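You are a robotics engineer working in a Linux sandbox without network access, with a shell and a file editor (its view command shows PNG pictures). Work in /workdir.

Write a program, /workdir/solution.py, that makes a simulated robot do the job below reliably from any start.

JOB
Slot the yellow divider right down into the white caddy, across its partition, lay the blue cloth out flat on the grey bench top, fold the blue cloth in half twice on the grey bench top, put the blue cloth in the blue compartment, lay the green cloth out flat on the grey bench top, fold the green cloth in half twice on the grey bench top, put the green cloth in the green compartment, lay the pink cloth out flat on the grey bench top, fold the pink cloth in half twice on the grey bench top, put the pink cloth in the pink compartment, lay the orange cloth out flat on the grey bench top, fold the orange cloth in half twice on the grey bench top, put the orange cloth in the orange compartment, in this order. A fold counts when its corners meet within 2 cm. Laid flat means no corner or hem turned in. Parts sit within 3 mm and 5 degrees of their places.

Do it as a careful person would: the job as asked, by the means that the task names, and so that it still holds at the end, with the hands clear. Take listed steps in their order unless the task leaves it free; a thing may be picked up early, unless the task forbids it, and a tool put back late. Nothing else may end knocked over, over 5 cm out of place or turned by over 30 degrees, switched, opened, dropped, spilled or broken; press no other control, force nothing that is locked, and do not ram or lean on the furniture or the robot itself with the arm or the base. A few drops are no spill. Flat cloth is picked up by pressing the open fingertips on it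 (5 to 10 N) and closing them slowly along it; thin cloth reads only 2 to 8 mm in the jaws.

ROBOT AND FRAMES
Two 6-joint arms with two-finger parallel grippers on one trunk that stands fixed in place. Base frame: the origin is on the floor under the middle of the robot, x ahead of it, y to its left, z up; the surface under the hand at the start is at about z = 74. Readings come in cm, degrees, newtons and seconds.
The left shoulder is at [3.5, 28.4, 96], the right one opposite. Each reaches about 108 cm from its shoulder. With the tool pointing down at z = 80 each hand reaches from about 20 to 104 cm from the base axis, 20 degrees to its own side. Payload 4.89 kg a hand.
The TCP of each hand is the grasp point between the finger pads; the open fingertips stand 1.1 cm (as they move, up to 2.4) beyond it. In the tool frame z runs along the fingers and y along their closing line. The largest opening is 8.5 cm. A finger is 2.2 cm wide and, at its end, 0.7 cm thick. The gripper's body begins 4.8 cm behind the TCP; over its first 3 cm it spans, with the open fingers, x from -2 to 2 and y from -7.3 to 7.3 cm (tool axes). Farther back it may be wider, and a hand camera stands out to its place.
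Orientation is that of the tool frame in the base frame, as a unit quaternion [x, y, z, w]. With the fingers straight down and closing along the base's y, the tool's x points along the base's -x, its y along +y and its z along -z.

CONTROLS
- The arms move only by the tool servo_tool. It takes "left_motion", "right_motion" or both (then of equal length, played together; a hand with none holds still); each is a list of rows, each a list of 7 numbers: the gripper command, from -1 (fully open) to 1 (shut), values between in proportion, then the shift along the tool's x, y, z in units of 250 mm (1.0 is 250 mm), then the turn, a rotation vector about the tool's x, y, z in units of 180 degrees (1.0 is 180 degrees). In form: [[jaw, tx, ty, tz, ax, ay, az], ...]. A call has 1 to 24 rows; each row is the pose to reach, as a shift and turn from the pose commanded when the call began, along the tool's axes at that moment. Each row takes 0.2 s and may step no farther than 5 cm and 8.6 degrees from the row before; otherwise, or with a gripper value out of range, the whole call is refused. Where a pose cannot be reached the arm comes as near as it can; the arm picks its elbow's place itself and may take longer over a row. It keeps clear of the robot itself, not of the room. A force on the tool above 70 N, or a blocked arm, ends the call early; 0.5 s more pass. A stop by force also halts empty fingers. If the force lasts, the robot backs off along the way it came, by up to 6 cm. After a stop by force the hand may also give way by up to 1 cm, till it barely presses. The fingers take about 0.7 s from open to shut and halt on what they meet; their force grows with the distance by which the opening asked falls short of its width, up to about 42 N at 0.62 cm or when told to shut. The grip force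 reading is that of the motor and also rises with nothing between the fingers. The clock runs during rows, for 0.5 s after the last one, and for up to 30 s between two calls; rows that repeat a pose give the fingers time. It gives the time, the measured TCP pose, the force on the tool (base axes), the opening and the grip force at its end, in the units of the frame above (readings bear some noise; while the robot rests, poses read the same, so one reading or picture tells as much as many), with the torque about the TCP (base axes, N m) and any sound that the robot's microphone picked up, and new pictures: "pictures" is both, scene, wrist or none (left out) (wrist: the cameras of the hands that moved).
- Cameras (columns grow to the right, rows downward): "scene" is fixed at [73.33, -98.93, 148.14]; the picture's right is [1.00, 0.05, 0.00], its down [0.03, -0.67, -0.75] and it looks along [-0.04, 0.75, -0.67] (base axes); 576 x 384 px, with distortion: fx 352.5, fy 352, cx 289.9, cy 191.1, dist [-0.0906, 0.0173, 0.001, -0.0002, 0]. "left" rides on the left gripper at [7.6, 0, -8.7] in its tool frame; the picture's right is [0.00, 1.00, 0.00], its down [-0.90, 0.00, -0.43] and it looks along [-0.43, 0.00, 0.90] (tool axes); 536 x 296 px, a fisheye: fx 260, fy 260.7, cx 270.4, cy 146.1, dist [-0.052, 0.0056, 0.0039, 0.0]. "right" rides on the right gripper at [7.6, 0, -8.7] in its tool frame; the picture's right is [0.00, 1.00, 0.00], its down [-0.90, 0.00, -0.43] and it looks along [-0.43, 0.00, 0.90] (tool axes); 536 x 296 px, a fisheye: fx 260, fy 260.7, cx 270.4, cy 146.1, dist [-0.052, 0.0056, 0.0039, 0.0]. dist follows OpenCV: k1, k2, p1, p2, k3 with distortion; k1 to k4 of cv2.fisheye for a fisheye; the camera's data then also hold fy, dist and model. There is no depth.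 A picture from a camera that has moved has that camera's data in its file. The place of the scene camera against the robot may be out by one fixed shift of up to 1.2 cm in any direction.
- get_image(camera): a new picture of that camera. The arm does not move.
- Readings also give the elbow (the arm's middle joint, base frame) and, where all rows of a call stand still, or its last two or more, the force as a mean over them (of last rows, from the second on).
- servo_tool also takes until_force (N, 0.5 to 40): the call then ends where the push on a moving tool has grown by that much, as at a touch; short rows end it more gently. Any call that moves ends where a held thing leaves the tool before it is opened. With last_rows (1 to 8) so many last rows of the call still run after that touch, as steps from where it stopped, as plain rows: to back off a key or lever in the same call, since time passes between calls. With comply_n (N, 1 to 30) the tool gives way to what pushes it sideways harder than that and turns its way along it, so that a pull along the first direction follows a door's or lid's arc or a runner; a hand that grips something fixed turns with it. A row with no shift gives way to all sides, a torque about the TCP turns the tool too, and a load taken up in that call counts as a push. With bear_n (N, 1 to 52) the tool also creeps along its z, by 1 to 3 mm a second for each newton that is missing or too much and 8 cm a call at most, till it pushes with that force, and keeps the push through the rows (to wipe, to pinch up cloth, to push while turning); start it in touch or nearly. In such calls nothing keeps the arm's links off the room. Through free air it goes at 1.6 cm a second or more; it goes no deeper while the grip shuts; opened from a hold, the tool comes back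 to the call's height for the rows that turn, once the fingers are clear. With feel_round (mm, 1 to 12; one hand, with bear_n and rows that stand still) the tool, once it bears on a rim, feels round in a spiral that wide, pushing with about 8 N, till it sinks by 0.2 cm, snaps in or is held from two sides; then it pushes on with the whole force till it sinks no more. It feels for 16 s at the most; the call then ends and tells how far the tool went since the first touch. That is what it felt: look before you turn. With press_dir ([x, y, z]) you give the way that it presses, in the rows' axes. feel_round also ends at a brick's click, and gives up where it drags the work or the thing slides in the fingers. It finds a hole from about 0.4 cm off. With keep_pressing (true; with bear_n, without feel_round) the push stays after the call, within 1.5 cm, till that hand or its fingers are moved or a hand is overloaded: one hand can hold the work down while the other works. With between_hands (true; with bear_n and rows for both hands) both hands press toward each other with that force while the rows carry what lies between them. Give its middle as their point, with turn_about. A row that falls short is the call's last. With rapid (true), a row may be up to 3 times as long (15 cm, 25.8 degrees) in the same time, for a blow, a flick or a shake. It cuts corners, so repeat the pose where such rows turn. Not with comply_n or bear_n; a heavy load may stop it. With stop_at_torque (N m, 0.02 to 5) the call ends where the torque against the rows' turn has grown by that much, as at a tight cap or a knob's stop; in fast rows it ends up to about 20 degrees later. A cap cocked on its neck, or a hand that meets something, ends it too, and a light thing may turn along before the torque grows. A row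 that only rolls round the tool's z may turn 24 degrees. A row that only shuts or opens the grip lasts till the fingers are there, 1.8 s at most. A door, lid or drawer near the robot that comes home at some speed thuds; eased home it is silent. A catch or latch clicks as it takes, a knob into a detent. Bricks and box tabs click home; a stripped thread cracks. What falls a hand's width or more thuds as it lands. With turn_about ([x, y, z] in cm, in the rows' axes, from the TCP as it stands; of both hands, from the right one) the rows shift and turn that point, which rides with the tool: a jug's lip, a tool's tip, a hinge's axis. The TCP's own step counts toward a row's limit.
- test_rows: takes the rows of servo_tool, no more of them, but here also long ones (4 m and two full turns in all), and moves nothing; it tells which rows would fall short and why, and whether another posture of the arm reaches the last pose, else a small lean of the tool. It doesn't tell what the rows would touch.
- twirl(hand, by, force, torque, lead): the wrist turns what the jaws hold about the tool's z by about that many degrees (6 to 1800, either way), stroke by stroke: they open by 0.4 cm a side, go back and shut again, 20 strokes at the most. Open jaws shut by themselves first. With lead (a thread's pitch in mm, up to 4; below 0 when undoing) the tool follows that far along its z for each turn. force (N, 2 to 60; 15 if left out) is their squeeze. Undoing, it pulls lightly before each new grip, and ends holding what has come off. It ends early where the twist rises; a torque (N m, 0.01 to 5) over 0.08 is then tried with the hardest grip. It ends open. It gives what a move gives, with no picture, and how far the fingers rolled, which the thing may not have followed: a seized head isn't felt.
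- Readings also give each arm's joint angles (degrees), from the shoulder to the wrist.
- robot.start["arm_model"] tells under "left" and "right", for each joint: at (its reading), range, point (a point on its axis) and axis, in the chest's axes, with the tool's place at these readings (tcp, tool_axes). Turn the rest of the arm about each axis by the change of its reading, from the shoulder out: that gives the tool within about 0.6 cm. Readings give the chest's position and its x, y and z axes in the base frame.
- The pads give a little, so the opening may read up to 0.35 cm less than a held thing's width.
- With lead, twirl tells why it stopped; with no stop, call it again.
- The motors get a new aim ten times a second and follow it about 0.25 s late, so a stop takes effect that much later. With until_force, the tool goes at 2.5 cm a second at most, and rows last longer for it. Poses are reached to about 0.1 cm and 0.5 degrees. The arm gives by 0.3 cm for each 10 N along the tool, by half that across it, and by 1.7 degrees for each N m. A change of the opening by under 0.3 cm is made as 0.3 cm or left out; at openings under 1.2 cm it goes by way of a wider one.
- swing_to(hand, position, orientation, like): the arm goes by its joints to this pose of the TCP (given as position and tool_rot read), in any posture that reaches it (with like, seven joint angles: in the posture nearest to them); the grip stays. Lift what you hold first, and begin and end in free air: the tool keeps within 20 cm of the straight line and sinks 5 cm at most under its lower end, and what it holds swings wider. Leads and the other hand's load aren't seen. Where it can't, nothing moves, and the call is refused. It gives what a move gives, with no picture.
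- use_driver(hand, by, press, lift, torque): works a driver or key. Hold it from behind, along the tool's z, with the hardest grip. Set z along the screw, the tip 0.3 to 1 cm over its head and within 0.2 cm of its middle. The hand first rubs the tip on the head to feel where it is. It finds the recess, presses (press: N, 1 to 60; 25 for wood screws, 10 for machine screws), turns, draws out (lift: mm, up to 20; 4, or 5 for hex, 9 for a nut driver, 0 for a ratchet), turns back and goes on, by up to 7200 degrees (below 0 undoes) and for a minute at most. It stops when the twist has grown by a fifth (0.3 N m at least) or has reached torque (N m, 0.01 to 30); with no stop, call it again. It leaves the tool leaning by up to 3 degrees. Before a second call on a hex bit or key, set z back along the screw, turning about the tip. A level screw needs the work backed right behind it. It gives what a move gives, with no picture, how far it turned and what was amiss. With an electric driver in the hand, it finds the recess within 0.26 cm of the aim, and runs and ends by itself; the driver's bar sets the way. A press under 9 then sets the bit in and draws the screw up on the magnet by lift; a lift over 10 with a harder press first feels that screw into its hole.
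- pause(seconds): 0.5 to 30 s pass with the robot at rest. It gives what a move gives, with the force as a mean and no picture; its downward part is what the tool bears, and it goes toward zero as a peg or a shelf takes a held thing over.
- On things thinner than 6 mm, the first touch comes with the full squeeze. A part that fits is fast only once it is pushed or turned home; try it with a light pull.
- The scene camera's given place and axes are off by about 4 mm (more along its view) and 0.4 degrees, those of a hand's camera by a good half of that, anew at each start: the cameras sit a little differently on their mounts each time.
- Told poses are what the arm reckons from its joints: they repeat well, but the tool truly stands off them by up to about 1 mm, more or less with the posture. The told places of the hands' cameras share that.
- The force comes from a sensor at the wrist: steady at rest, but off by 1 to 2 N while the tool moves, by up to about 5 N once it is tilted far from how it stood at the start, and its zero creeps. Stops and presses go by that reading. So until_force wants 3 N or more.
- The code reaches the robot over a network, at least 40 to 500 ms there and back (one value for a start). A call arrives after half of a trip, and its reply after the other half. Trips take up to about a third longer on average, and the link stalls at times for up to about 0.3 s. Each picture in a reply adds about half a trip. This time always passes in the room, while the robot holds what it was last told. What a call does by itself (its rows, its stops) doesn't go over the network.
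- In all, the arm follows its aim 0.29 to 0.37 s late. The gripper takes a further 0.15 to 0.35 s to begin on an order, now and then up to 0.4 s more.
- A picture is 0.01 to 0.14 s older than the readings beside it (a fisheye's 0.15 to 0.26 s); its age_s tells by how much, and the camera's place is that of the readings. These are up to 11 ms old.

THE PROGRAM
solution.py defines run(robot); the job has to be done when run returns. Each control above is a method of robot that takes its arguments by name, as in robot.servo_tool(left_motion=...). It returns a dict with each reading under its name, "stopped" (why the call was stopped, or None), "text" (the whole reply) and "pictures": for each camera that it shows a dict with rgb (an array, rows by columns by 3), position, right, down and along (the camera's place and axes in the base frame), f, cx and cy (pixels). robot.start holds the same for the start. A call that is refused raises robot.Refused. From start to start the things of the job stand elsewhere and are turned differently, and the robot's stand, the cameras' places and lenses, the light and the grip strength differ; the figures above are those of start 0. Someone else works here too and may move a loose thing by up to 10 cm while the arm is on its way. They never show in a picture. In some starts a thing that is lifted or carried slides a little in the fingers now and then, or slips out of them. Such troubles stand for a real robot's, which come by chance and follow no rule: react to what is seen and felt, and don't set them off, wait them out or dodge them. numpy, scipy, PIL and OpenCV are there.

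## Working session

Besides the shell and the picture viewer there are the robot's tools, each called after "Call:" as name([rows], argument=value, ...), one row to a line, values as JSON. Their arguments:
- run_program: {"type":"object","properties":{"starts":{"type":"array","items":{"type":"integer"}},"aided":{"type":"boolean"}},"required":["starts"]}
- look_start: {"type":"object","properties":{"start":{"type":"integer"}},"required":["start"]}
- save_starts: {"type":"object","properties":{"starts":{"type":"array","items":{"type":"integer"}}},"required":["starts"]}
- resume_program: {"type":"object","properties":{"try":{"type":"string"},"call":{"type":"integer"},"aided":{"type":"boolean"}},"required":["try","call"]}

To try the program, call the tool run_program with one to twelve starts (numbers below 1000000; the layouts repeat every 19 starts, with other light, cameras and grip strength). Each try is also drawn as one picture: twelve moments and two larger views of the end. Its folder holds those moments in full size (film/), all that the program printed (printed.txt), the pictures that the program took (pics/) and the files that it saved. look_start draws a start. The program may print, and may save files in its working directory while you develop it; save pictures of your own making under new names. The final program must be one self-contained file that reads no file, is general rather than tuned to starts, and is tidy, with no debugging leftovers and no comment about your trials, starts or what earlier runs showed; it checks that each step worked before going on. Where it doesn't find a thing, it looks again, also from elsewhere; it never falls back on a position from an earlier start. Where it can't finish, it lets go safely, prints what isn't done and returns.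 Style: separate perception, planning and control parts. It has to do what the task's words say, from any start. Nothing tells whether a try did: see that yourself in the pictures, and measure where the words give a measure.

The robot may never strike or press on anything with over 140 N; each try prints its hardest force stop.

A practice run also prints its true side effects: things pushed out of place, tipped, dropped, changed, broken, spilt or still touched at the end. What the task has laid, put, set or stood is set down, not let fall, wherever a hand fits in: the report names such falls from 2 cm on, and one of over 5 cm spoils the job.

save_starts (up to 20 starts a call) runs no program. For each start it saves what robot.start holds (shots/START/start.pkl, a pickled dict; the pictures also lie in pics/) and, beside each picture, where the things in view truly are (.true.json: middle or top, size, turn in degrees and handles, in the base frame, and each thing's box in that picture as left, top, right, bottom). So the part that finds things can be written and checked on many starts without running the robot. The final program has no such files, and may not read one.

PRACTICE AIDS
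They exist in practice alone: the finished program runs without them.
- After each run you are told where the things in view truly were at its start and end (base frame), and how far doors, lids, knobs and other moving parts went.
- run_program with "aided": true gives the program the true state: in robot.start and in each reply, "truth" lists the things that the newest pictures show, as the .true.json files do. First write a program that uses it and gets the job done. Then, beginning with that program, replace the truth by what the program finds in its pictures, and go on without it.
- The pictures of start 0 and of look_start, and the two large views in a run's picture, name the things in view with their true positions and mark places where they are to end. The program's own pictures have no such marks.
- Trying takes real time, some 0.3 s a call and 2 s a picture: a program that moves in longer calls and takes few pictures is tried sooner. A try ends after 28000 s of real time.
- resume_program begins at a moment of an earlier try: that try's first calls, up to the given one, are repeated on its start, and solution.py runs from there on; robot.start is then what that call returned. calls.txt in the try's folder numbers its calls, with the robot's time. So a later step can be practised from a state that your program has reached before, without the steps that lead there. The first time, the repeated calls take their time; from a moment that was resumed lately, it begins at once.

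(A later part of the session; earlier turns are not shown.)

```bash
cd /workdir && cat src/p2_cloth.py src/p3_plan.py
```

```text
# ---- the cloths and the room on the bench ----------------------------------------------

@dataclass
class Corner:
    """A corner of a cloth's outline."""
    tip: np.ndarray
    ahead: np.ndarray  # the way its side runs, anticlockwise round the cloth
    behind: np.ndarray  # the way its other side runs
    straight: tuple  # how far each of these two sides runs straight
    place: float  # how far along the outline it lies
    promise: float  # how much it looks like one of the cloth's own four corners, lying flat
    pointed: float  # 1 for a right or sharp angle, less for a blunt one


@dataclass
class Hem:
    """A side of a cloth that lies nearly flat."""
    ends: np.ndarray
    outward: np.ndarray
    short: np.ndarray  # at either end, how much of the cloth's length is missing between this side and the opposite one
    nicks: np.ndarray  # at either end, how much of the corner is missing


class Cloth:
    """A cloth's outline as seen from above."""

    STEP = 0.2

    def __init__(self, outline, top):
        self.top = top
        outline = ndimage.gaussian_filter1d(outline, 1.5, axis=0, mode="wrap")
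        run = np.r_[0, np.cumsum(norm(np.roll(outline, -1, 0) - outline))]
        self.perimeter = run[-1]
        places = np.arange(0, self.perimeter, self.STEP)
        self.outline = np.stack([np.interp(places, run[:-1], c, period=self.perimeter) for c in outline.T], -1)
        self.area = area(self.outline)
        self.opened = self.area / CLOTH_SIDE ** 2
        self.middle = centroid(self.outline)
        outward = -leftward(unit(np.roll(self.outline, -2, 0) - np.roll(self.outline, 2, 0)))
        self.whole = bool(top.read(top.seen, self.outline + 0.5 * outward).min() > 0.5)
        beside, beyond = (top.read(top.hsv[..., 2], self.outline + gap * outward) for gap in (0.7, 2.0))
        self.shadow = np.clip(1 - beside / (beyond + 1e-6), 0, 0.3)

    def stretch_of(self, index, start, end):
        """The indices of the outline between two distances from one of its points."""
        return (index + np.round(np.linspace(start, end, int(abs(end - start) / self.STEP) + 1) / self.STEP)
                ).astype(int) % len(self.outline)

    def corners(self):
        reach = int(1.6 / self.STEP)
        ahead = np.roll(self.outline, -reach, 0) - self.outline
        before = self.outline - np.roll(self.outline, reach, 0)
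        bend = np.degrees(np.arctan2(cross(before, ahead), (before * ahead).sum(1)))
        peaks = (bend > 30) & (bend == ndimage.maximum_filter1d(bend, 2 * reach + 1, mode="wrap"))
        return [self.corner_at(index) for index in np.flatnonzero(peaks)]

    def corner_at(self, index):
        lines, straight, roughness = [], [], 0.0
        for sense in (1, -1):
            near = self.outline[self.stretch_of(index, 0.8 * sense, 3.8 * sense)]
            point, way = fit_line(near)
            lines.append((point, way))
            roughness = max(roughness, cross(way, near - point).std())
            far = self.outline[self.stretch_of(index, 0.8 * sense, CLOTH_SIDE * sense)] - point
            astray = abs(cross(way, far)) > 0.25 + 0.08 * (far @ way)
            straight.append(0.8 + self.STEP * np.argmax(np.r_[astray, True]))
        (_, ahead), (_, behind) = lines
        angle = np.degrees(np.arctan2(cross(ahead, behind), ahead @ behind)) % 360
        tip = crossing(*lines) if 60 < angle < 135 else self.outline[index]
        blunt = norm(tip - self.outline[index])
        shadow = self.shadow[self.stretch_of(index, -4, 4)].mean()
        doubt = (((angle - 90) / 14) ** 2 + (roughness / 0.11) ** 2 + (max(blunt - 0.4, 0) / 0.7) ** 2
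                 + (max(shadow - 0.01, 0) / 0.04) ** 2 + (3 / min(straight)) ** 2)
        return Corner(tip if blunt < 1.2 else self.outline[index], ahead, behind, tuple(straight),
                      index * self.STEP, float(1 / (1 + doubt / 3) ** 2), float(np.clip((145 - angle) / 45, 0, 1)))

    @cached_property
    def frame(self):
        """The corners, anticlockwise, of the four straight sides that fit the outline best."""
        box = rectangle(*bounding_box(self.outline))
        sides = []
        for a, b in zip(box, np.roll(box, -1, 0)):
            point, way = a, unit(b - a)
            share = (self.outline - a) @ way / norm(b - a)
            for tolerance in (1.2, 0.5, 0.3):
                near = (abs(cross(way, self.outline - point)) < tolerance) & (abs(share - 0.5) < 0.4)
                if near.sum() * self.STEP > 0.3 * norm(b - a):
                    point, way = fit_line(self.outline[near][np.argsort(share[near])])
            sides.append((point, way))
        return np.array([crossing(sides[k - 1], sides[k]) for k in range(4)])

    @property
    def sides(self):
        return norm(np.roll(self.frame, -1, 0) - self.frame)

    def dent(self):
        """How far the outline strays from its frame."""
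        return max(abs(depth_inside(self.outline, point)) for point in along_sides(self.frame, 12))

    def unevenness(self):
        """By how much the outline falls short of that of a flat cloth; zero or less if nothing is turned in."""
        diagonals = np.ptp(self.outline @ unit(self.frame[:2] - self.frame[2:]).T, axis=0)
        return max(CLOTH_SIDE - 1.0 - self.sides.min(), self.dent() - 1.0, np.sqrt(2) * CLOTH_SIDE - 1.9 - diagonals.min())

    def hems(self):
        for k in range(4):
            a, b, c, d = np.roll(self.frame, -k, 0)
            yield Hem(np.array([a, b]), -leftward(unit(b - a)), np.clip(CLOTH_SIDE - 0.3 - norm([d - a, c - b]), 0, 4),
                      np.array([max(-depth_inside(self.outline, end), 0) for end in (a, b)]))

    def stagger(self, toward):
        """How far apart the layers of a folded cloth end at the corner that lies toward a direction."""
        before, corner, after = np.roll(self.frame, 1 - np.argmax(self.frame @ toward), 0)[:3]
        near = self.outline[norm(self.outline - corner) < 9]
        ways = unit(corner - before), unit(corner - after)
        tips = [near[np.argmax(near @ (outward + 0.25 * along))] for outward, along in (ways, ways[::-1])]
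        return float(norm(tips[0] - tips[1]))

    def first_fold_error(self, crease):
        """By how much the outline falls short of that of a well doubled cloth; zero or less if the corners meet."""
        stagger = max(self.stagger(sense * leftward(crease) - crease) for sense in (1, -1))
        widths, lengths = np.sort(self.sides).reshape(2, 2)
        return max(lengths[1] - CLOTH_SIDE - 0.65, CLOTH_SIDE - 1.5 - lengths[0], widths[1] - CLOTH_SIDE / 2 - 0.75,
                   stagger - 1.4, self.dent() - 1.3)

    def second_fold_error(self, open_corner):
        """The same for a cloth that is folded twice."""
        return max(self.sides.max() - CLOTH_SIDE / 2 - 0.42, self.stagger(open_corner) - 1.5, self.dent() - 1.2)


def fit_line(points):
    """A point on the line through the points, and the way that they run along it."""
    middle = points.mean(0)
    way = np.linalg.svd(points - middle, full_matrices=False)[2][0]
    return middle, way if way @ (points[-1] - points[0]) >= 0 else -way


def crossing(first, second):
    (p, u), (q, v) = first, second
    return p + u * cross(q - p, v) / cross(u, v)


def find_cloth(view, colour, z, near, ignore=None):
    """The cloth of a colour near a place, or None. What lies in the polygon 'ignore' is left out."""
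    top = TopView(view, z, near, 30, 0.12)
    wanted = ~top.filled(ignore) if ignore is not None else True
    core = top.mask(colour) & wanted
    rough = top.outlines(core, 45)
    if not rough:
        return None
    patch = top.filled(rough[0])
    hue, saturation = COLOURS[colour][0], np.median(top.hsv[..., 1][patch & core])
    mask = (abs(wrap(top.hsv[..., 0] - hue)) < COLOURS[colour][1] + 4) & (top.hsv[..., 1] > 0.5 * saturation)
    mask &= ndimage.binary_dilation(patch, iterations=12) & wanted
    return Cloth(top.outlines(ndimage.binary_closing(mask | patch & ndimage.binary_erosion(patch, iterations=4),
                                                     iterations=2), 0)[0], top)


def stowing_error(view, caddy, colour, open_corner):
    """By how much a cloth falls short of lying folded within its compartment. Its outline takes in its label."""
    middle = caddy.to_base([*LABELS[colour], 0.3])
    cloth = find_cloth(view, colour, middle[2], middle)
    if cloth is None or not label_covered(view, caddy, colour):
        return np.inf
    farthest = abs(caddy.to_own(at_height(cloth.outline, middle[2]))[:, :2] - LABELS[colour]).max()
    return max(farthest - 9.2, cloth.sides.max() - 14.8, cloth.stagger(open_corner) - 1.4)


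def places_in_caddy(view, caddy, colour):
    """The places, clear of the caddy's walls, that show a cloth's colour; those off its own label first."""
    places = [place for label in sorted(LABELS, key=lambda label: label == colour) for place in on_label(label, 5)]
    return [caddy.to_base(place) for place in places
            if view.share_of(colour, caddy.to_base(at_height(along_sides(rectangle(place, 0, 3, 3), 3), 0.5))) > 0.8]


class BenchMap:
    """What covers the bench, kept up to date from the pictures."""

    CENTRE, HALF, CELL = (65.0, 0.0), 70, 0.5

    def __init__(self):
        steps = np.arange(int(2 * self.HALF / self.CELL) + 1) * self.CELL - self.HALF
        self.xy = self.CENTRE + np.stack(np.meshgrid(steps, steps, indexing="ij"), -1)
        self.known, self.blocked = np.zeros((2, len(steps), len(steps)), bool)
        self.cloths = {colour: self.known.copy() for colour in CLOTHS}
        self.solids = {}  # the outlines of the caddy and of the divider's stand

    def cells(self, polygon):
        points = np.round((polygon - self.xy[0, 0]) / self.CELL).astype(np.int32)[:, ::-1]
        return cv2.fillPoly(np.zeros(self.known.shape, np.uint8), [points.copy()], 1) > 0

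    def update(self, view, bench_z):
        top = TopView(view, bench_z, self.CENTRE, self.HALF, self.CELL)
        seen = top.seen & (norm(self.xy - view.position[:2]) < view.position[2] - bench_z)
        self.known |= seen
        bare, outside = seen.copy(), ~self.cells(self.solids["caddy"])
        for colour, layer in self.cloths.items():
            cloth = ndimage.binary_opening(top.mask(colour) & outside, iterations=2)
            layer[seen] = ndimage.binary_fill_holes(ndimage.binary_dilation(cloth, iterations=2))[seen]
            bare &= ~layer
        self.blocked[bare] = ((top.hsv[..., 1] > 0.14) | (top.hsv[..., 2] < 0.64))[bare]

    def place_of(self, colour):
        patches, count = ndimage.label(self.cloths[colour])
        sizes = np.bincount(patches.ravel())[1:] * self.CELL ** 2
        return self.xy[patches == 1 + np.argmax(sizes)].mean(0) if count and sizes.max() > 60 else None

    def forget(self, colour):
        self.cloths[colour][:] = False

    def cloths_in(self, polygon):
        inside = self.cells(polygon)
        return [colour for colour, layer in self.cloths.items() if layer[inside].sum() * self.CELL ** 2 > 25]


class Room:
    """What is in one cloth's way on the bench: other cloths less so than hard things and the bench's end."""

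    def __init__(self, bench, colour):
        self.bench = bench
        hard = [ndimage.binary_opening(bench.blocked | ~bench.known, iterations=2), *map(bench.cells, bench.solids.values())]
        soft = [layer for other, layer in bench.cloths.items() if other != colour]
        self.hindrance = np.float32(np.any(soft, 0) + 2.0 * np.any(hard, 0))

    def crowding(self, polygon):
        return self.hindrance[self.bench.cells(polygon)].sum() * self.bench.CELL ** 2

    def fingers_fit(self, place):
        return (self.crowding(rectangle(place, 0, 8, 8)) < 110
                and all(depth_inside(outline, place) < -3.2 for outline in self.bench.solids.values()))


# ======================================================================================
# Planning
# ======================================================================================

CAMERA_IN_TOOL = np.array([7.6, 0.0, -8.7])
FINGERTIP_HALF_SIZE = np.array([1.1, 0.7])
FINGER_RISE = 1.3  # how far the fingertips draw back as they open


@dataclass(frozen=True)
class Pose:
    """A pose of a hand. At yaw 0 and lean 0 the fingers point down and close along the base's y;
    a positive lean swings them away from the hand's camera."""
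    position: np.ndarray
    yaw: float = 0.0
    lean: float = 0.0
    opening: float = FULL_OPENING
    roll: float = 0.0

    @property
    def axes(self):
        return turn("ZYX", [self.yaw, -self.lean, self.roll]) @ np.diag([-1.0, 1.0, -1.0])

    @property
    def xy(self):
        return self.position[:2]

    @property
    def tips(self):
        return self.position + (FINGERTIP - FINGER_RISE * (self.opening / FULL_OPENING) ** 2) * self.axes[:, 2]

    def but(self, **changes):
        return replace(self, **changes)

    def at(self, xy=None, z=None):
        return self.but(position=at_height(self.xy if xy is None else xy, self.position[2] if z is None else z))

    def raised(self, by):
        return self.at(z=self.position[2] + by)

    def toward(self, other, share):
        return Pose(*(a + share * (b - a) for a, b in zip(vars(self).values(), vars(other).values())))


def touching(xy, z, yaw, opening=0.0, tilt=(0.0, 0.0)):
    """The pose that has the fingertips over a place and their lowest edge at a height.

    'tilt' points the way that the wrist leans; its length is the angle.
    """
    pose = Pose(at_height(xy, z), yaw, -direction(yaw) @ tilt, opening, -leftward(direction(yaw)) @ tilt)
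    edge = abs(pose.axes[2, :2]) @ (FINGERTIP_HALF_SIZE + [0, opening / 2])
    return pose.but(position=2 * pose.position - pose.tips).raised(edge)


def viewpoint(xy, z, yaw=0.0, lean=-14.0):
    """The pose that puts the hand's camera over a place, which then shows clear of the fingers."""
    pose = Pose(at_height(xy, z), yaw, lean)
    return pose.but(position=pose.position - pose.axes @ CAMERA_IN_TOOL)


class Reach:
    """A simple model of the two arms: what they reach and how near they come to each other."""

    def __init__(self, start):
        self.bench_z = NOMINAL_BENCH_Z
        self.base = {}
        for hand in HANDS:
            model = start["arm_model"][hand]
            joints = np.array(model["point"]) + start["chest position"]
            tcp = np.array(model["tcp"]) + start["chest position"]
            sideways = np.array(model["axis"][1])
            in_plane = joints - np.outer(joints @ sideways, sideways)
            self.base[hand] = joints[0]
            self.length = norm(in_plane[3] - in_plane[1]) + norm(in_plane[4] - in_plane[3])
            self.offset = abs((joints[5] - joints[0]) @ sideways)
            self.hand_length = abs((joints[5] - tcp) @ model["axis"][6])
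            self.wrist_length = abs((joints[6] - joints[5]) @ model["axis"][5])

    def wrist(self, pose):
        return pose.position - self.hand_length * pose.axes[:, 2]

    def bearing(self, hand, xy):
        """The heading of the arm's plane; the hand can turn nearly half a turn either way from it."""
        ray = np.asarray(xy)[:2] - self.base[hand][:2]
        return heading(ray) + SIDE[hand] * np.degrees(np.arcsin(min(1.0, self.offset / norm(ray))))

    def spare(self, hand, pose):
        """How much of the arm's length is left over in this pose."""
        ray = self.wrist(pose) - self.base[hand]
        forward = np.sqrt(max(norm(ray[:2]) ** 2 - self.offset ** 2, 0.0)) - self.wrist_length
        return self.length - np.hypot(forward, ray[2])

    def reaches(self, hand, pose):
        wrist = self.wrist(pose)
        return (wrist[0] > self.base[hand][0] + 15 and self.spare(hand, pose) > 2.5
                and abs(pose.yaw - self.bearing(hand, wrist)) < 165)

    def allows(self, *stages):
        return all(all(self.reaches(*item) for item in poses.items()) and self.gap(self.with_rests(poses)) > 1.5
                   for poses in stages)

    def passes(self, first, last):
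        """Whether the arms keep clear of each other on the straight way between two pairs of poses."""
        least = min(3.3, self.gap(first), max(self.gap(last), 1.5)) - 0.3
        return all(self.gap({hand: first[hand].toward(last[hand], share) for hand in HANDS}) > least
                   for share in np.linspace(0.1, 1, 10))

    def drawn_in(self, hand, pose):
        """The pose, moved toward the arm's base as far as it takes to reach it with ease."""
        for _ in range(60):
            if self.spare(hand, pose) > 4:
                break
            pose = pose.at(pose.xy + unit(self.base[hand][:2] - pose.xy))
        return pose

    def balls(self, hand, pose):
        """Middles and radii of balls that cover the hand, its camera, the wrist and the forearm."""
        wrist = self.wrist(pose)
        forward = at_height(direction(self.bearing(hand, wrist)), 0)
        outward = SIDE[hand] * at_height(leftward(forward), 0)
        bend = wrist - self.wrist_length * forward
        spread = 2.0 + pose.opening / 3
        in_tool = [(0, pose.opening / 2, 0), (0, -pose.opening / 2, 0), (0, spread, -6), (0, -spread, -6),
                   CAMERA_IN_TOOL, (0, 0, -12), (0, 0, -18)]
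        on_arm = [wrist, (wrist + bend) / 2, bend, bend + 6 * outward]
        on_arm += [bend + self.offset * outward - back * forward for back in (0, 8, 16)]
        middles = np.vstack([pose.position + np.array(in_tool) @ pose.axes.T, on_arm])
        return middles, np.array([2.0, 2.0, 2.8, 2.8, 3.2, 4.8, 4.8] + [5.0] * len(on_arm))

    def gap(self, poses):
        """The least distance between the two arms."""
        (a, radii_a), (b, radii_b) = (self.balls(hand, poses[hand]) for hand in HANDS)
        return float((norm(a[:, None] - b) - radii_a[:, None] - radii_b).min())

    def rest(self, hand, yaw=0.0):
        """A pose out of the way of the other hand and of its camera."""
        return Pose(at_height(self.base[hand][:2] + [40.0, SIDE[hand] * 8.0], self.bench_z + 30),
                    float(np.clip(yaw, -120, 120)))

    def with_rests(self, poses, now=None):
        return {hand: poses.get(hand) or self.rest(hand, now[hand].yaw if now else 0.0) for hand in HANDS}

    def route(self, now, goals):
        """The stages that take the hands to goals, over the things on the bench and round each other."""
        goals = self.with_rests(goals, now)
        clear = self.bench_z + FINGERTIP + 7
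        first, last = ({hand: pose.at(z=max(pose.position[2], clear)) for hand, pose in poses.items()}
                       for poses in (now, goals))
        ways = [[]] + [[{**first, hand: last[hand]}] for hand in HANDS]
        for hand in HANDS:
            aside = self.rest(hand, first[hand].yaw)
            ways.append([{**first, hand: aside}, {**last, hand: aside}])
        apart = [self.with_rests({}, poses) for poses in (first, last)]
        via = next((via for via in ways if all(map(self.passes, [first] + via, via + [last]))), apart)
        stages = [first]
        for stage in (*via, last):
            midway = {hand: stages[-1][hand].toward(stage[hand], 0.5) for hand in HANDS}
            if min(self.spare(*item) for item in midway.items()) < 2.5:
                stages.append({hand: self.drawn_in(hand, pose) for hand, pose in midway.items()})
            stages.append(stage)
        return stages + [goals]

    def lookout(self, hand, xy, z, yaw):
        """The pose, turned as little as may be from a yaw, from which a hand looks down on a place."""
        wished = [viewpoint(xy, z, angle) for angle in range(-120, 121, 30)]
        options = [(self.drawn_in(hand, pose), pose) for pose in wished]
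        return min(((norm(pose.xy - wish.xy) + abs(pose.yaw - yaw) / 30, pose) for pose, wish in options
                    if self.allows({hand: pose})), key=lambda option: option[0], default=(np.inf, None))
```

```bash
cd /workdir && cat src/p5_control.py src/dev.py src/dev2.py src/dev3.py src/cap.py; cat res.sh lg.sh ml.sh
```

```text
# ======================================================================================
# Control
# ======================================================================================

class Arms:
    """Moves the hands through poses of the base frame, and takes pictures."""

    MOST_ROWS = 24

    def __init__(self, robot):
        self.robot = robot
        self.reply = robot.start
        self.opening = {hand: self.width(hand) if self.width(hand) > 1.0 else 0.0 for hand in HANDS}
        self.tint = {}
        self.mount_error = {}

    def width(self, hand):
        return min(self.reply[f"{hand}_gripper_width"], FULL_OPENING)

    def pose(self, hand):
        axes = Rotation.from_quat(self.reply[f"{hand}_tool_rot"]).as_matrix()
        yaw, pitch, roll = Rotation.from_matrix(axes @ np.diag([-1.0, 1.0, -1.0])).as_euler("ZYX", degrees=True)
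        joints = self.reply[f"{hand}_joint angles"]
        yaw = wrap(yaw, about=SIDE[hand] * (joints[-1] - joints[0]))
        return Pose(np.array(self.reply[f"{hand}_position"], float), yaw, -pitch, self.opening[hand], roll)

    def poses(self, hands=HANDS):
        return {hand: self.pose(hand) for hand in hands}

    def view_of(self, camera, picture):
        if camera not in self.tint:
            self.tint[camera] = View.tint_of(picture)
        return View(picture, self.tint[camera], self.mount_error.get(camera))

    def look(self, camera):
        return self.view_of(camera, self.robot.get_image(camera=camera)["pictures"][camera])

    def jaw_command(self, opening):
        return 1 - 2 * np.clip(opening, LEAST_OPENING, FULL_OPENING) / FULL_OPENING if opening > 0.01 else 1.0

    def rows(self, paths):
        """The controls' arguments for equally long lists of poses, one row for each."""
        motions = {}
        for hand, now in self.poses(paths).items():
            rows, turned = motions.setdefault(f"{hand}_motion", []), np.zeros(3)
            for pose in paths[hand]:
                short = Rotation.from_matrix(now.axes.T @ pose.axes).as_rotvec() / np.pi
                long = short - 2 * unit(short)
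                turned = short if norm(short - turned) <= norm(long - turned) else long
                shift = now.axes.T @ (pose.position - now.position) / 25.0
                rows.append(np.r_[self.jaw_command(pose.opening), shift, turned].tolist())
        return motions

    def paths(self, stages, step, step_turn=8.0):
        """Divides the straight ways between stages into rows. Each stage gives poses for the same hands."""
        paths = {hand: [pose] for hand, pose in self.poses(stages[0]).items()}
        for stage in stages:
            legs = {hand: (paths[hand][-1], stage[hand]) for hand in paths}
            count = int(np.ceil(max(max(norm(b.position - a.position) / step, 1,
                                        np.hypot(abs(b.yaw - a.yaw) + abs(b.roll - a.roll), b.lean - a.lean) / step_turn)
                                    for a, b in legs.values())))
            for hand, (a, b) in legs.items():
                paths[hand] += [a.toward(b, (row + 1) / count) for row in range(count)]
        return {hand: path[1:] for hand, path in paths.items()}

    def can_follow(self, stages):
        """Asks the robot whether the arms would get through the stages."""
        paths = {hand: path[:self.MOST_ROWS] for hand, path in self.paths(stages, 100, 120).items()}
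        try:
            reply = self.robot.test_rows(**self.rows(paths))
        except self.robot.Refused:
            return True
        return not any(f"{hand} hand would fall short" in reply for hand in HANDS)

    def play(self, paths, **options):
        """Plays equally long lists of poses. Gives why it stopped, or None."""
        try:
            self.reply = self.robot.servo_tool(**self.rows(paths), **options)
        except self.robot.Refused as refusal:
            raise Trouble(f"a move was refused ({refusal})") from refusal
        for hand, path in paths.items():
            self.opening[hand] = path[-1].opening
        return self.reply["stopped"]

    def move(self, stages, step=4.5, **options):
        """Moves hands together along straight lines through stages. Gives why it stopped, or None."""
        paths = self.paths(stages, step)
        while any(paths.values()):
            part = {hand: path[:self.MOST_ROWS] for hand, path in paths.items()}
            stopped, done = self.play(part, **options), self.MOST_ROWS
            if stopped and "left the tool" in stopped and all(self.opening[hand] > 0 for hand in part):
                done = int(np.argmin(sum(norm([pose.position for pose in path] - self.pose(hand).position)
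                                         for hand, path in part.items())))
            elif stopped:
                return stopped
            elif "bear_n" not in options and not self.arrive({hand: path[-1] for hand, path in part.items()}, step):
                return "a hand fell short of its goal"
            paths = {hand: path[done:] for hand, path in paths.items()}
        return None

    def is_at(self, hand, goal):
        now = self.pose(hand)
        return norm(now.position - goal.position) < 1.0 and abs(now.yaw - goal.yaw) + abs(now.lean - goal.lean) < 5

    def arrive(self, goals, step):
        """Whether the hands are at their goals, or get there at a second go."""
        if not all(self.is_at(*item) for item in goals.items()):
            self.play({hand: path[:self.MOST_ROWS] for hand, path in self.paths([goals] * 2, step).items()})
        return all(self.is_at(*item) for item in goals.items())

    def follow(self, stages, **options):
        """A move that has to reach its end."""
        stopped = self.move(stages, **options)
        if stopped:
            raise Trouble(stopped)

    def shut(self, hands, rows=3, **options):
        """Shuts the fingers in even steps, with the hands at rest."""
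        return self.play({hand: [now.but(opening=width) for width in
                                 (*np.linspace(now.opening, LEAST_OPENING, rows), 0.0, 0.0)]
                          for hand, now in self.poses(hands).items()}, **options)

    def open(self, hands, opening):
        self.play({hand: [now.but(opening=opening)] * 2 for hand, now in self.poses(hands).items()})



# ---- dev only
import time as _time, pickle as _pickle, traceback as _tb
_LOG = open("log.txt", "w"); _T0 = _time.time(); TRUTH = {}; _N = [0]
def print(*x):
    _LOG.write(" ".join(map(str, x)) + "\n"); _LOG.flush()
np.set_printoptions(precision=2, suppress=True, linewidth=200)
def which(robot):
    x, y, _ = TRUTH["white cloth caddy"]["centre"]; return round(x - 64), round(y + 42)
def _note(r):
    t = r.get("truth")
    if t:
        for x in (t.get("things") if isinstance(t, dict) else t): TRUTH[x["name"]] = x
class Stop(BaseException): pass
CAP = [1800]
class Spy:
    def __init__(s, robot):
        s._r = robot; s.start = robot.start; s.Refused = robot.Refused; _note(robot.start); s.last = robot.start
    def __getattr__(s, name):
        def call(**kw):
            if _time.time() - _T0 > CAP[0] and name == "test_rows": raise Stop
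            _N[0] += 1
            r = getattr(s._r, name)(**kw); _note(r)
            who = ">".join(f.name for f in _tb.extract_stack()[-7:-1] if f.name not in ("play", "move", "go", "<module>", "_run_code", "_run_module_as_main", "run", "wrapped"))
            if name == "get_image":
                p = r["pictures"][kw["camera"]]
                _pickle.dump(dict(pic=p, cam=kw["camera"], truth=dict(TRUTH), who=who), open(f"v{_N[0]:04d}.pkl", "wb"))
                print(f"  #{_N[0]} {who} {kw['camera']}")
            elif name == "test_rows": print(f"  #{_N[0]} test", max(map(len, kw.values())), r["text"][:300].replace("\n", " | "))
            elif "clock" in r:
                hs = [h for h in HANDS if h + "_motion" in kw]
                extra = [e for e in r["text"].split("chest axes")[-1].split("\n")[1:] if not e.startswith("truth")]
                print(f"  #{_N[0]} {_time.time()-_T0:.0f}s t={r['clock']} {who}", *[f"| {h[0]} {r[h+'_position']} F{r.get(h+'_mean force', r[h+'_contact_force'])} w{r[h+'_gripper_width']} g{r[h+'_grip_force']}" for h in hs], *([">>", extra] if extra else []))
            return r
        return call
def show(name):
    t = TRUTH.get(name)
    if t: print("TRUE", name, *([t["own_corners"], t["lies_open"], t["top_z"]] if "own_corners" in t else [t["centre"], t["yaw"], t.get("tilt")]))
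def dist(name):
    t = TRUTH.get(name + " cloth")
    if not t or "own_corners" not in t: return "?"
    c = np.array(t["own_corners"]); return f"{[round(float(norm(c[i, :2] - c[j, :2])), 1) for i, j in ((0, 1), (1, 2), (2, 3), (3, 0), (0, 2), (1, 3))]} {(c[:, 2] - 74).round(1)} {t['lies_open']} top{round(t['top_z'] - 74, 1)}".replace(",", "")
def _after(cls, name, f):
    o = getattr(cls, name)
    def wrapped(self, *a, **k):
        r = None
        try: r = o(self, *a, **k); return r
        finally: f(self, r, *a)
    setattr(cls, name, wrapped)
def _seen(self, c, colour, height, thickness, *a):
    head = "SEE", _N[0], colour, thickness, "|", f"t{self.arms.reply['clock']:.0f}"
    if c is None: print("VAR NOCLOTH")
    elif thickness < 0.3 and c.opened < 0.78: print(*head, round(c.opened, 2))
    else: print(*head, f"u{c.unevenness():.2f}" if thickness < 0.3 else f"{c.sides.round(1)} d{c.dent():.1f}", "| T", dist(colour))
_after(Lookout, "see_cloth", _seen)
_LOOK = [0]
_after(Arms, "look", lambda *a: _LOOK.__setitem__(0, _N[0]))
def _chosen(self, p, *a):
    if p is None: return
    f = lambda g: [(h[0], *[round(float(x), 1) for x in (*q.tips[:2], q.yaw, q.lean)]) for h, q in g.items()]
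    if isinstance(p, Stroking): print("PLAN", _LOOK[0], repr(f(p.at(0, 0, 1.5))), "|", "st" + "/".join(f"{heading(t.way):.0f}" for t in p.tracks))
    else: print("PLAN", _LOOK[0], repr(f(p.grips)), "|", len(p.grips), f"way{heading(p.track.way):.0f} ", f"t{p.tilt}" * (p.tilt not in (0, 40)), f"d{p.drag}" * (p.drag == 4))
_after(Hands, "choose", _chosen)
_after(Hands, "pinch", lambda self, r, poses: print("W", [self.arms.width(h) for h in poses]))
_after(Hands, "clamp", lambda self, r, c: print("W", [self.arms.width(h) for h in c.yaws]))
_after(Hands, "stretch", lambda self, r, p: r and print("SPAN", round(r.track.span)))
_after(Hands, "slot", lambda self, r, *a: print("VAR SLOT", r and round(r, 2), self.arms.reply["clock"]))
_after(DividerStep, "feel_in_slot", lambda self, r: (print("FELT", r and (r.position, round(r.dip, 2))), show("yellow divider")))
_after(Cloth, "first_fold_error", lambda self, r, w: print(f"E{r:.2f}"))
_after(Cloth, "second_fold_error", lambda self, r, w: print(f"E{r:.2f} st{self.stagger(w):.1f}"))
_se = stowing_error
def stowing_error(view, caddy, colour, w):
    r = _se(view, caddy, colour, w); print("SEE", _N[0], colour, 1.0, f"| E{r:.2f} | T", dist(colour)); return r
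def label_in_place(view, caddy, colour):
    print(f"L{view.share_of(colour, caddy.to_base(along_sides(on_label(colour, LABEL_SIDE - 1.6), 10))):.2f}"); return True
_run = run
def run(robot):
    try: _run(Spy(robot))
    except Stop: print("VAR STOP")
    except Exception: print("VAR", _tb.format_exc()[-700:])
LAY = {}
def corners_of(colour): return np.array(TRUTH[colour + " cloth"]["own_corners"])
def note_sides(colour, plan, k):
    if colour + " cloth" not in TRUTH: return
    h, g = next(iter(plan.grips.items())); way = direction(heading(plan.track.way) - plan.track.yaws[h] + g.yaw)
    LAY[k] = (corners_of(colour)[:, :2] - np.mean([p.tips[:2] for p in plan.grips.values()], 0)) @ way
    LAY["z"] = corners_of(colour)[:, 2] - 74
def order(): return np.argsort([{(0, 0): 0, (1, 0): 1, (1, 1): 2, (0, 1): 3}[int(a > 0), int(b > 0)] for a, b in zip(LAY[1], LAY[2])])
def fmt(v): return "[" + " ".join(f"{x:.1f}" for x in v) + "]"
def layers(colour, way):
    c = corners_of(colour)[order()]; m = np.array(TRUTH[colour + " cloth"]["centre"]); q = c[:, :2] - c[0, :2]
    lat = leftward(way) * np.sign((c[:, :2].mean(0) - m[:2]) @ leftward(way))
    return f"MAX {norm(c[:, None, :2] - c[:, :2]).max():.1f} long{fmt(-q[1:] @ way)} lat{fmt(q[1:] @ lat)} z{fmt(c[:, 2] - 74)}"
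_AM = {'left': {'at': [10.23, 14.58, 0.0, 92.03, 106.61, 90.01, 10.23], 'range': [[-170.0, 170.0], [-95.0, 112.0], [0.0, 0.0], [2.0, 164.0], [-66.0, 273.0], [-170.0, 170.0], [-175.0, 175.0]], 'point': [[6.0, 42.0, 0.0], [3.55, 28.42, 0.0], [3.55, 28.42, 0.0], [16.41, 39.41, 41.13], [53.37, 32.74, 29.92], [51.12, 20.24, 29.92], [60.96, 18.47, 19.92]], 'axis': [[0.0, 0.0, -1.0], [0.1776, 0.9841, 0.0], [0.0, 0.0, 0.0], [0.1776, 0.9841, 0.0], [-0.1776, -0.9841, 0.0], [0.9841, -0.1776, -0.0001], [0.0001, -0.0003, 1.0]], 'slides': [False, False, False, False, False, False, False], 'tcp': [60.96, 18.47, 5.72], 'tool_axes': [[-1.0, 0.0, 0.0001], [0.0, 1.0, 0.0003], [-0.0001, 0.0003, -1.0]]}, 'right': {'at': [-4.86, -7.1, 0.0, 104.7, 97.55, 89.95, -4.87], 'range': [[-170.0, 170.0], [-95.0, 112.0], [0.0, 0.0], [2.0, 164.0], [-66.0, 273.0], [-170.0, 170.0], [-175.0, 175.0]], 'point': [[6.0, -42.0, 0.0], [7.17, -28.25, 0.0], [7.17, -28.25, 0.0], [0.83, -40.86, 42.17], [39.54, -44.15, 36.98], [40.62, -31.49, 36.98], [50.57, -32.33, 26.98]], 'axis': [[0.0, 0.0, 1.0], [0.0846, 0.9964, 0.0], [0.0, 0.0, 0.0], [0.0846, 0.9964, 0.0], [-0.0846, -0.9964, 0.0], [-0.9964, 0.0846, 0.0009], [-0.0009, 0.0009, -1.0]], 'slides': [False, False, False, False, False, False, False], 'tcp': [50.56, -32.32, 12.77], 'tool_axes': [[-1.0, -0.0003, 0.0009], [-0.0003, 1.0, 0.0009], [-0.0009, 0.0009, -1.0]]}}
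def resumed(robot):
    robot = Spy(robot); robot.start = dict(robot.start)
    robot.start.setdefault("arm_model", _AM)
    lo = Lookout(Hands(Arms(robot), Reach(robot.start))); lo.arms.look("scene")
    lo.note_caddy(Placed(at_height(np.array(TRUTH["grey bench top"]["top"]) - [6, 29.3, 0], 74.37), 0.0)); lo.reach.bench_z = 73.92
    lo.bench.solids["stand"] = rectangle(lo.caddy.position + [0, 21, 0], 0, *STAND_SIZE)
    return lo
CAP[0] = 1800
for d in runs/$1_*; do echo -n "${d##*start} "; grep -A3 "^RES" $d/log.txt | grep -E "^RES|Trouble" | sed "s/RES *//; s/[',:{}]//g" | cut -c1-230 | tr '\n' ' '; echo; done | sort -k2,5
#!/bin/bash
awk -v a=$2 -v b=$3 '{n=substr($1,2)+0} /^  #/ && n>=a && n<=b && $2!="test"' runs/$1/log.txt | sed 's/ [0-9]*s t=/ /; s/[a-z_]*>\([a-z_]\)/\1/g; s/ g[0-9.]*//g; s/, / /g' | cut -c1-${4:-170}
#!/bin/bash
grep -v '^  #' /tmp/mock/log.txt | sed 's/PLAN.*|/>/; s/W \[0.4.*//; s/| T ?//' | tr '\n' ' ' | tr -s ' ' | sed 's/SEE/\n/g' | cut -c1-${1:-200}
```

```bash
cd /workdir && for d in runs/024_*; do echo -n "${d##*start} "; grep -E "^L[01]|SEE.* 1.0 \|" $d/log.txt | tr '\n' ' '; echo; done; grep -n "def label_in_place" -A8 src/p1_percep.py; grep -n "def label_covered" -A8 src/p1_percep.py
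```

```text
190 L1.00 SEE 77 blue 1.0 | E2.46 | T [3.5 0.3 2.9 0.9 3.7 2.6] [2.9 0.7 0.5 2.4] 0.28 top2.9 
191 L1.00 SEE 68 blue 1.0 | E0.21 | T [1.1 0.2 1.3 1.1 0.9 1.4] [2.3 1.  0.9 1.9] 0.26 top2.3 
192 L1.00 SEE 74 blue 1.0 | E-1.02 | T [0.8 0.3 0.7 0.3 0.7 0.6] [1.  0.7 0.5 1.2] 0.25 top2.4 
193 
194 L1.00 SEE 75 blue 1.0 | E-0.54 | T [2.1 0.3 1.2 1.3 2.4 0.9] [0.9 0.6 0.5 1.5] 0.27 top2.8 
196 L1.00 SEE 68 blue 1.0 | E1.55 | T [2.6 0.1 1.9 1.0 2.6 1.8] [1.7 0.8 0.7 1.7] 0.28 top2.2 
197 L1.00 SEE 67 blue 1.0 | E-0.84 | T [0.9 0.1 0.9 0.9 1.0 0.8] [0.8 0.6 0.6 1.5] 0.26 top2.4 
199 L1.00 SEE 67 blue 1.0 | E-0.52 | T [0.8 0.2 0.4 0.8 0.5 0.3] [1.1 0.7 0.5 2.5] 0.26 top2.7 
201 L1.00 SEE 79 blue 1.0 | E1.29 | T [1.7 0.6 1.5 0.9 2.3 0.9] [1.6 0.5 0.5 1.6] 0.28 top2.0 
203 L1.00 SEE 68 blue 1.0 | E-0.83 | T [1.4 0.2 0.3 1.4 1.4 0.1] [0.5 0.7 0.6 1.4] 0.27 top2.5 
207 
208 L1.00 SEE 71 blue 1.0 | E0.42 | T [0.8 0.4 2.1 1.6 0.6 2.0] [0.6 3.9 4.5 0.6] 0.25 top4.5 
253:def label_in_place(view, caddy, colour):
254-    return view.share_of(colour, caddy.to_base(along_sides(on_label(colour, LABEL_SIDE - 1.6), 10))) > 0.76
255-
256-
257-def label_covered(view, caddy, colour):
258-    """Whether a cloth of the label's own colour hides its lettering."""
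259-    points = np.vstack([along_sides(on_label(colour, side), 10) for side in (1, 3, 5, 7)])
260-    return view.share_of(colour, caddy.to_base(points)) > 0.96
261-
257:def label_covered(view, caddy, colour):
258-    """Whether a cloth of the label's own colour hides its lettering."""
259-    points = np.vstack([along_sides(on_label(colour, side), 10) for side in (1, 3, 5, 7)])
260-    return view.share_of(colour, caddy.to_base(points)) > 0.96
261-
262-
263-DIVIDER_ENDS = np.array([[-13.0, 0.0, 0.0], [13.0, 0.0, 0.0]])
264-BOX_CORNERS = np.array(list(itertools.product((-0.5, 0.5), repeat=3)))
265-
```

```bash
cd /workdir && grep -v "^  #[0-9]* [0-9]*s" runs/024_start193/log.txt | cut -c1-260 | head -50; echo; grep -v "^  #[0-9]* [0-9]*s" runs/024_start207/log.txt | cut -c1-330 | head -30; ls runs/024_start193 | head -30; cat t11.py | head -30
```

```text
  #1 trial>prelude>survey>look scene
  #9 trial>prelude>survey>look_from>look right
  #11 trial>prelude>survey>look_from>look right
  #13 trial>prelude>survey>look_from>look right
  #15 trial>prelude>survey>look_from>look right
VAR {'w': 5.3, 'n': 14}
SEE 20 blue 0.15 | t43 0.36
  #21 test 7 every row is in reach
PLAN 20 [('l', 46.3, 15.4, 35.9, 0.0)] | 1 way90  t30 d4
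W [0.2]
SEE 30 blue 0.15 | t73 0.47
  #31 test 5 every row is in reach
PLAN 30 [('l', 39.7, 20.6, -82.0, 0.0), ('r', 40.3, 2.3, 67.2, 0.0)] | st8/-23
SEE 35 blue 0.15 | t84 0.47
  #36 test 5 every row is in reach
PLAN 35 [('l', 36.7, 17.0, -130.9, 0.0), ('r', 37.2, 2.3, 113.6, 0.0)] | st139/-156
SEE 40 blue 0.15 | t96 0.47
  #41 test 7 every row is in reach
PLAN 40 [('l', 39.6, 20.8, -92.3, 0.0), ('r', 38.7, -1.2, 87.7, 0.0)] | 2 way120  t35 
W [0.0, 0.0]
RES n); s.note_laid(spot, plan)
    ~~~~~~^^^^^^
  File "solution.py", line 1351, in fold
    self.pinch(plan.grips)
    ~~~~~~~~~~^^^^^^^^^^^^
  File "solution.py", line 1766, in wrapped
    try: r = o(self, *a, **k); return r
             ~^^^^^^^^^^^^^^^
  File "solution.py", line 1324, in pinch
    self.check_hold(poses, 0.12)
    ~~~~~~~~~~~~~~~^^^^^^^^^^^^^
  File "solution.py", line 1285, in check_hold
    raise Trouble("the fingers hold nothing")
<run_path>.Trouble: the fingers hold nothing


  #1 trial>prelude>survey>look scene
  #5 trial>prelude>survey>look_from>look right
  #7 trial>prelude>survey>look_from>look right
  #9 trial>prelude>survey>look_from>look right
  #11 trial>prelude>survey>look_from>look right
VAR {'w': 5.3, 'inset': 1.2}
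SEE 16 blue 0.15 | t35 0.36
  #17 test 9 left hand would fall short: row 9 (row 9: the arm would meet the robot's body; short by 1.0 cm and 0.0 degrees; no clear posture reaches the last pose from here; it does with the tool turned by [0.0, 14.0, -4.0] degrees about the base axes)
  #18 test 8 left hand would fall short: row 8 (row 8: the arm would meet the robot's body; short by 1.0 cm and 0.0 degrees; no clear posture reaches the last pose from here; it does with the tool turned by [0.0, 14.0, -4.0] degrees about the base axes)
  #19 test 9 left hand would fall short: row 9 (row 9: the arm would meet the robot's body; short by 1.0 cm and 0.0 degrees; no clear posture reaches the last pose from here; it does with the tool turned by [0.0, 14.0, -4.0] degrees about the base axes)
  #20 test 8 left hand would fall short: row 8 (row 8: the arm would meet the robot's body; short by 1.0 cm and 0.0 degrees; no clear posture reaches the last pose from here; it does with the tool turned by [0.0, 14.0, -4.0] degrees about the base axes)
  #21 test 7 every row is in reach
PLAN 16 [('l', 48.6, 18.9, -11.7, -18.0), ('r', 38.3, 8.3, 72.1, 18.0)] | 2 way0   
W [0.36, 0.27]
SPAN 25
SEE 34 blue 0.15 | t83 0.42
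  #35 test 6 every row is in reach
PLAN 34 [('l', 57.7, 25.5, -66.8, 0.0), ('r', 64.1, 7.0, 73.7, 0.0)] | st23/-16
SEE 42 blue 0.15 | t103 0.44
  #43 test 5 every row is in reach
PLAN 42 [('l', 57.9, 27.0, -145.1, 0.0), ('r', 52.1, 7.3, 112.3, 0.0)] | st125/-158
SEE 47 blue 0.15 | t116 0.46
  #48 test 7 every row is in reach
PLAN 47 [('l', 60.3, 30.4, -107.7, 0.0), ('r', 51.6, 3.0, 72.3, 0.0)] | 2 way120  t35 
W [0.0, 0.0]
RES n); s.note_laid(spot, plan)
    ~~~~~~^^^^^^
  File "solution.py", line 1351, in fold
    self.pinch(plan.grips)
    ~~~~~~~~~~^^^^^^^^^^^^
calls.txt
film
film.png
log.txt
pics
printed.txt
solution.py
v0001.pkl
v0003.pkl
v0005.pkl
v0007.pkl
v0009.pkl
v0011.pkl
v0013.pkl
v0015.pkl
v0020.pkl
v0030.pkl
v0035.pkl
v0040.pkl
import sys
from tv import *
R=[]
for run in sys.argv[2:]:
  for d in sorted(glob.glob(f'runs/{run}_*')):
    for l in open(d+'/log.txt'):
        if l.startswith('SEE') and l.split()[3] in sys.argv[1].split(','):
            _,n,cl,th=l.split()[:4]; th=float(th); x=load(f'{d}/v{int(n):04d}.pkl'); t=x['truth'][cl+' cloth']; q=np.array(t['own_corners'])
            c=find_cloth(x['view'],cl,74+{.4:.3,.7:.4,1:.7,.15:.15}[th],t['centre']); D=norm(q[:,None]-q)
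            if th==.15:
                if c.opened>.9: R.append((th,round(36.2-min(D[0,2],D[1,3]),1),f"{d[-3:]}#{n} u{c.unevenness():.1f} z{q[:,2].max()-74:.1f}"))
            elif th==.4:
                j=np.argsort(D[0])[1]; o=[k for k in range(1,4) if k!=j]
                for a,b in((0,j),o): R.append((th,round(D[a,b],1),f"{d[-3:]} s{c.stagger(q[a,:2]-c.middle):.1f} {c.sides.max():.1f}"))
            else: R.append((th,round(D.max(),1),f"{d[-3:]} s{c.stagger(q[:,:2].mean(0)-c.middle):.1f} {c.sides.min():.1f}-{c.sides.max():.1f} d{c.dent():.1f} a{c.area:.0f}"))
for th in sorted({r[0] for r in R}): print(th,' | '.join(f"{r[1]}: {r[2]}" for r in sorted(R) if r[0]==th))
```

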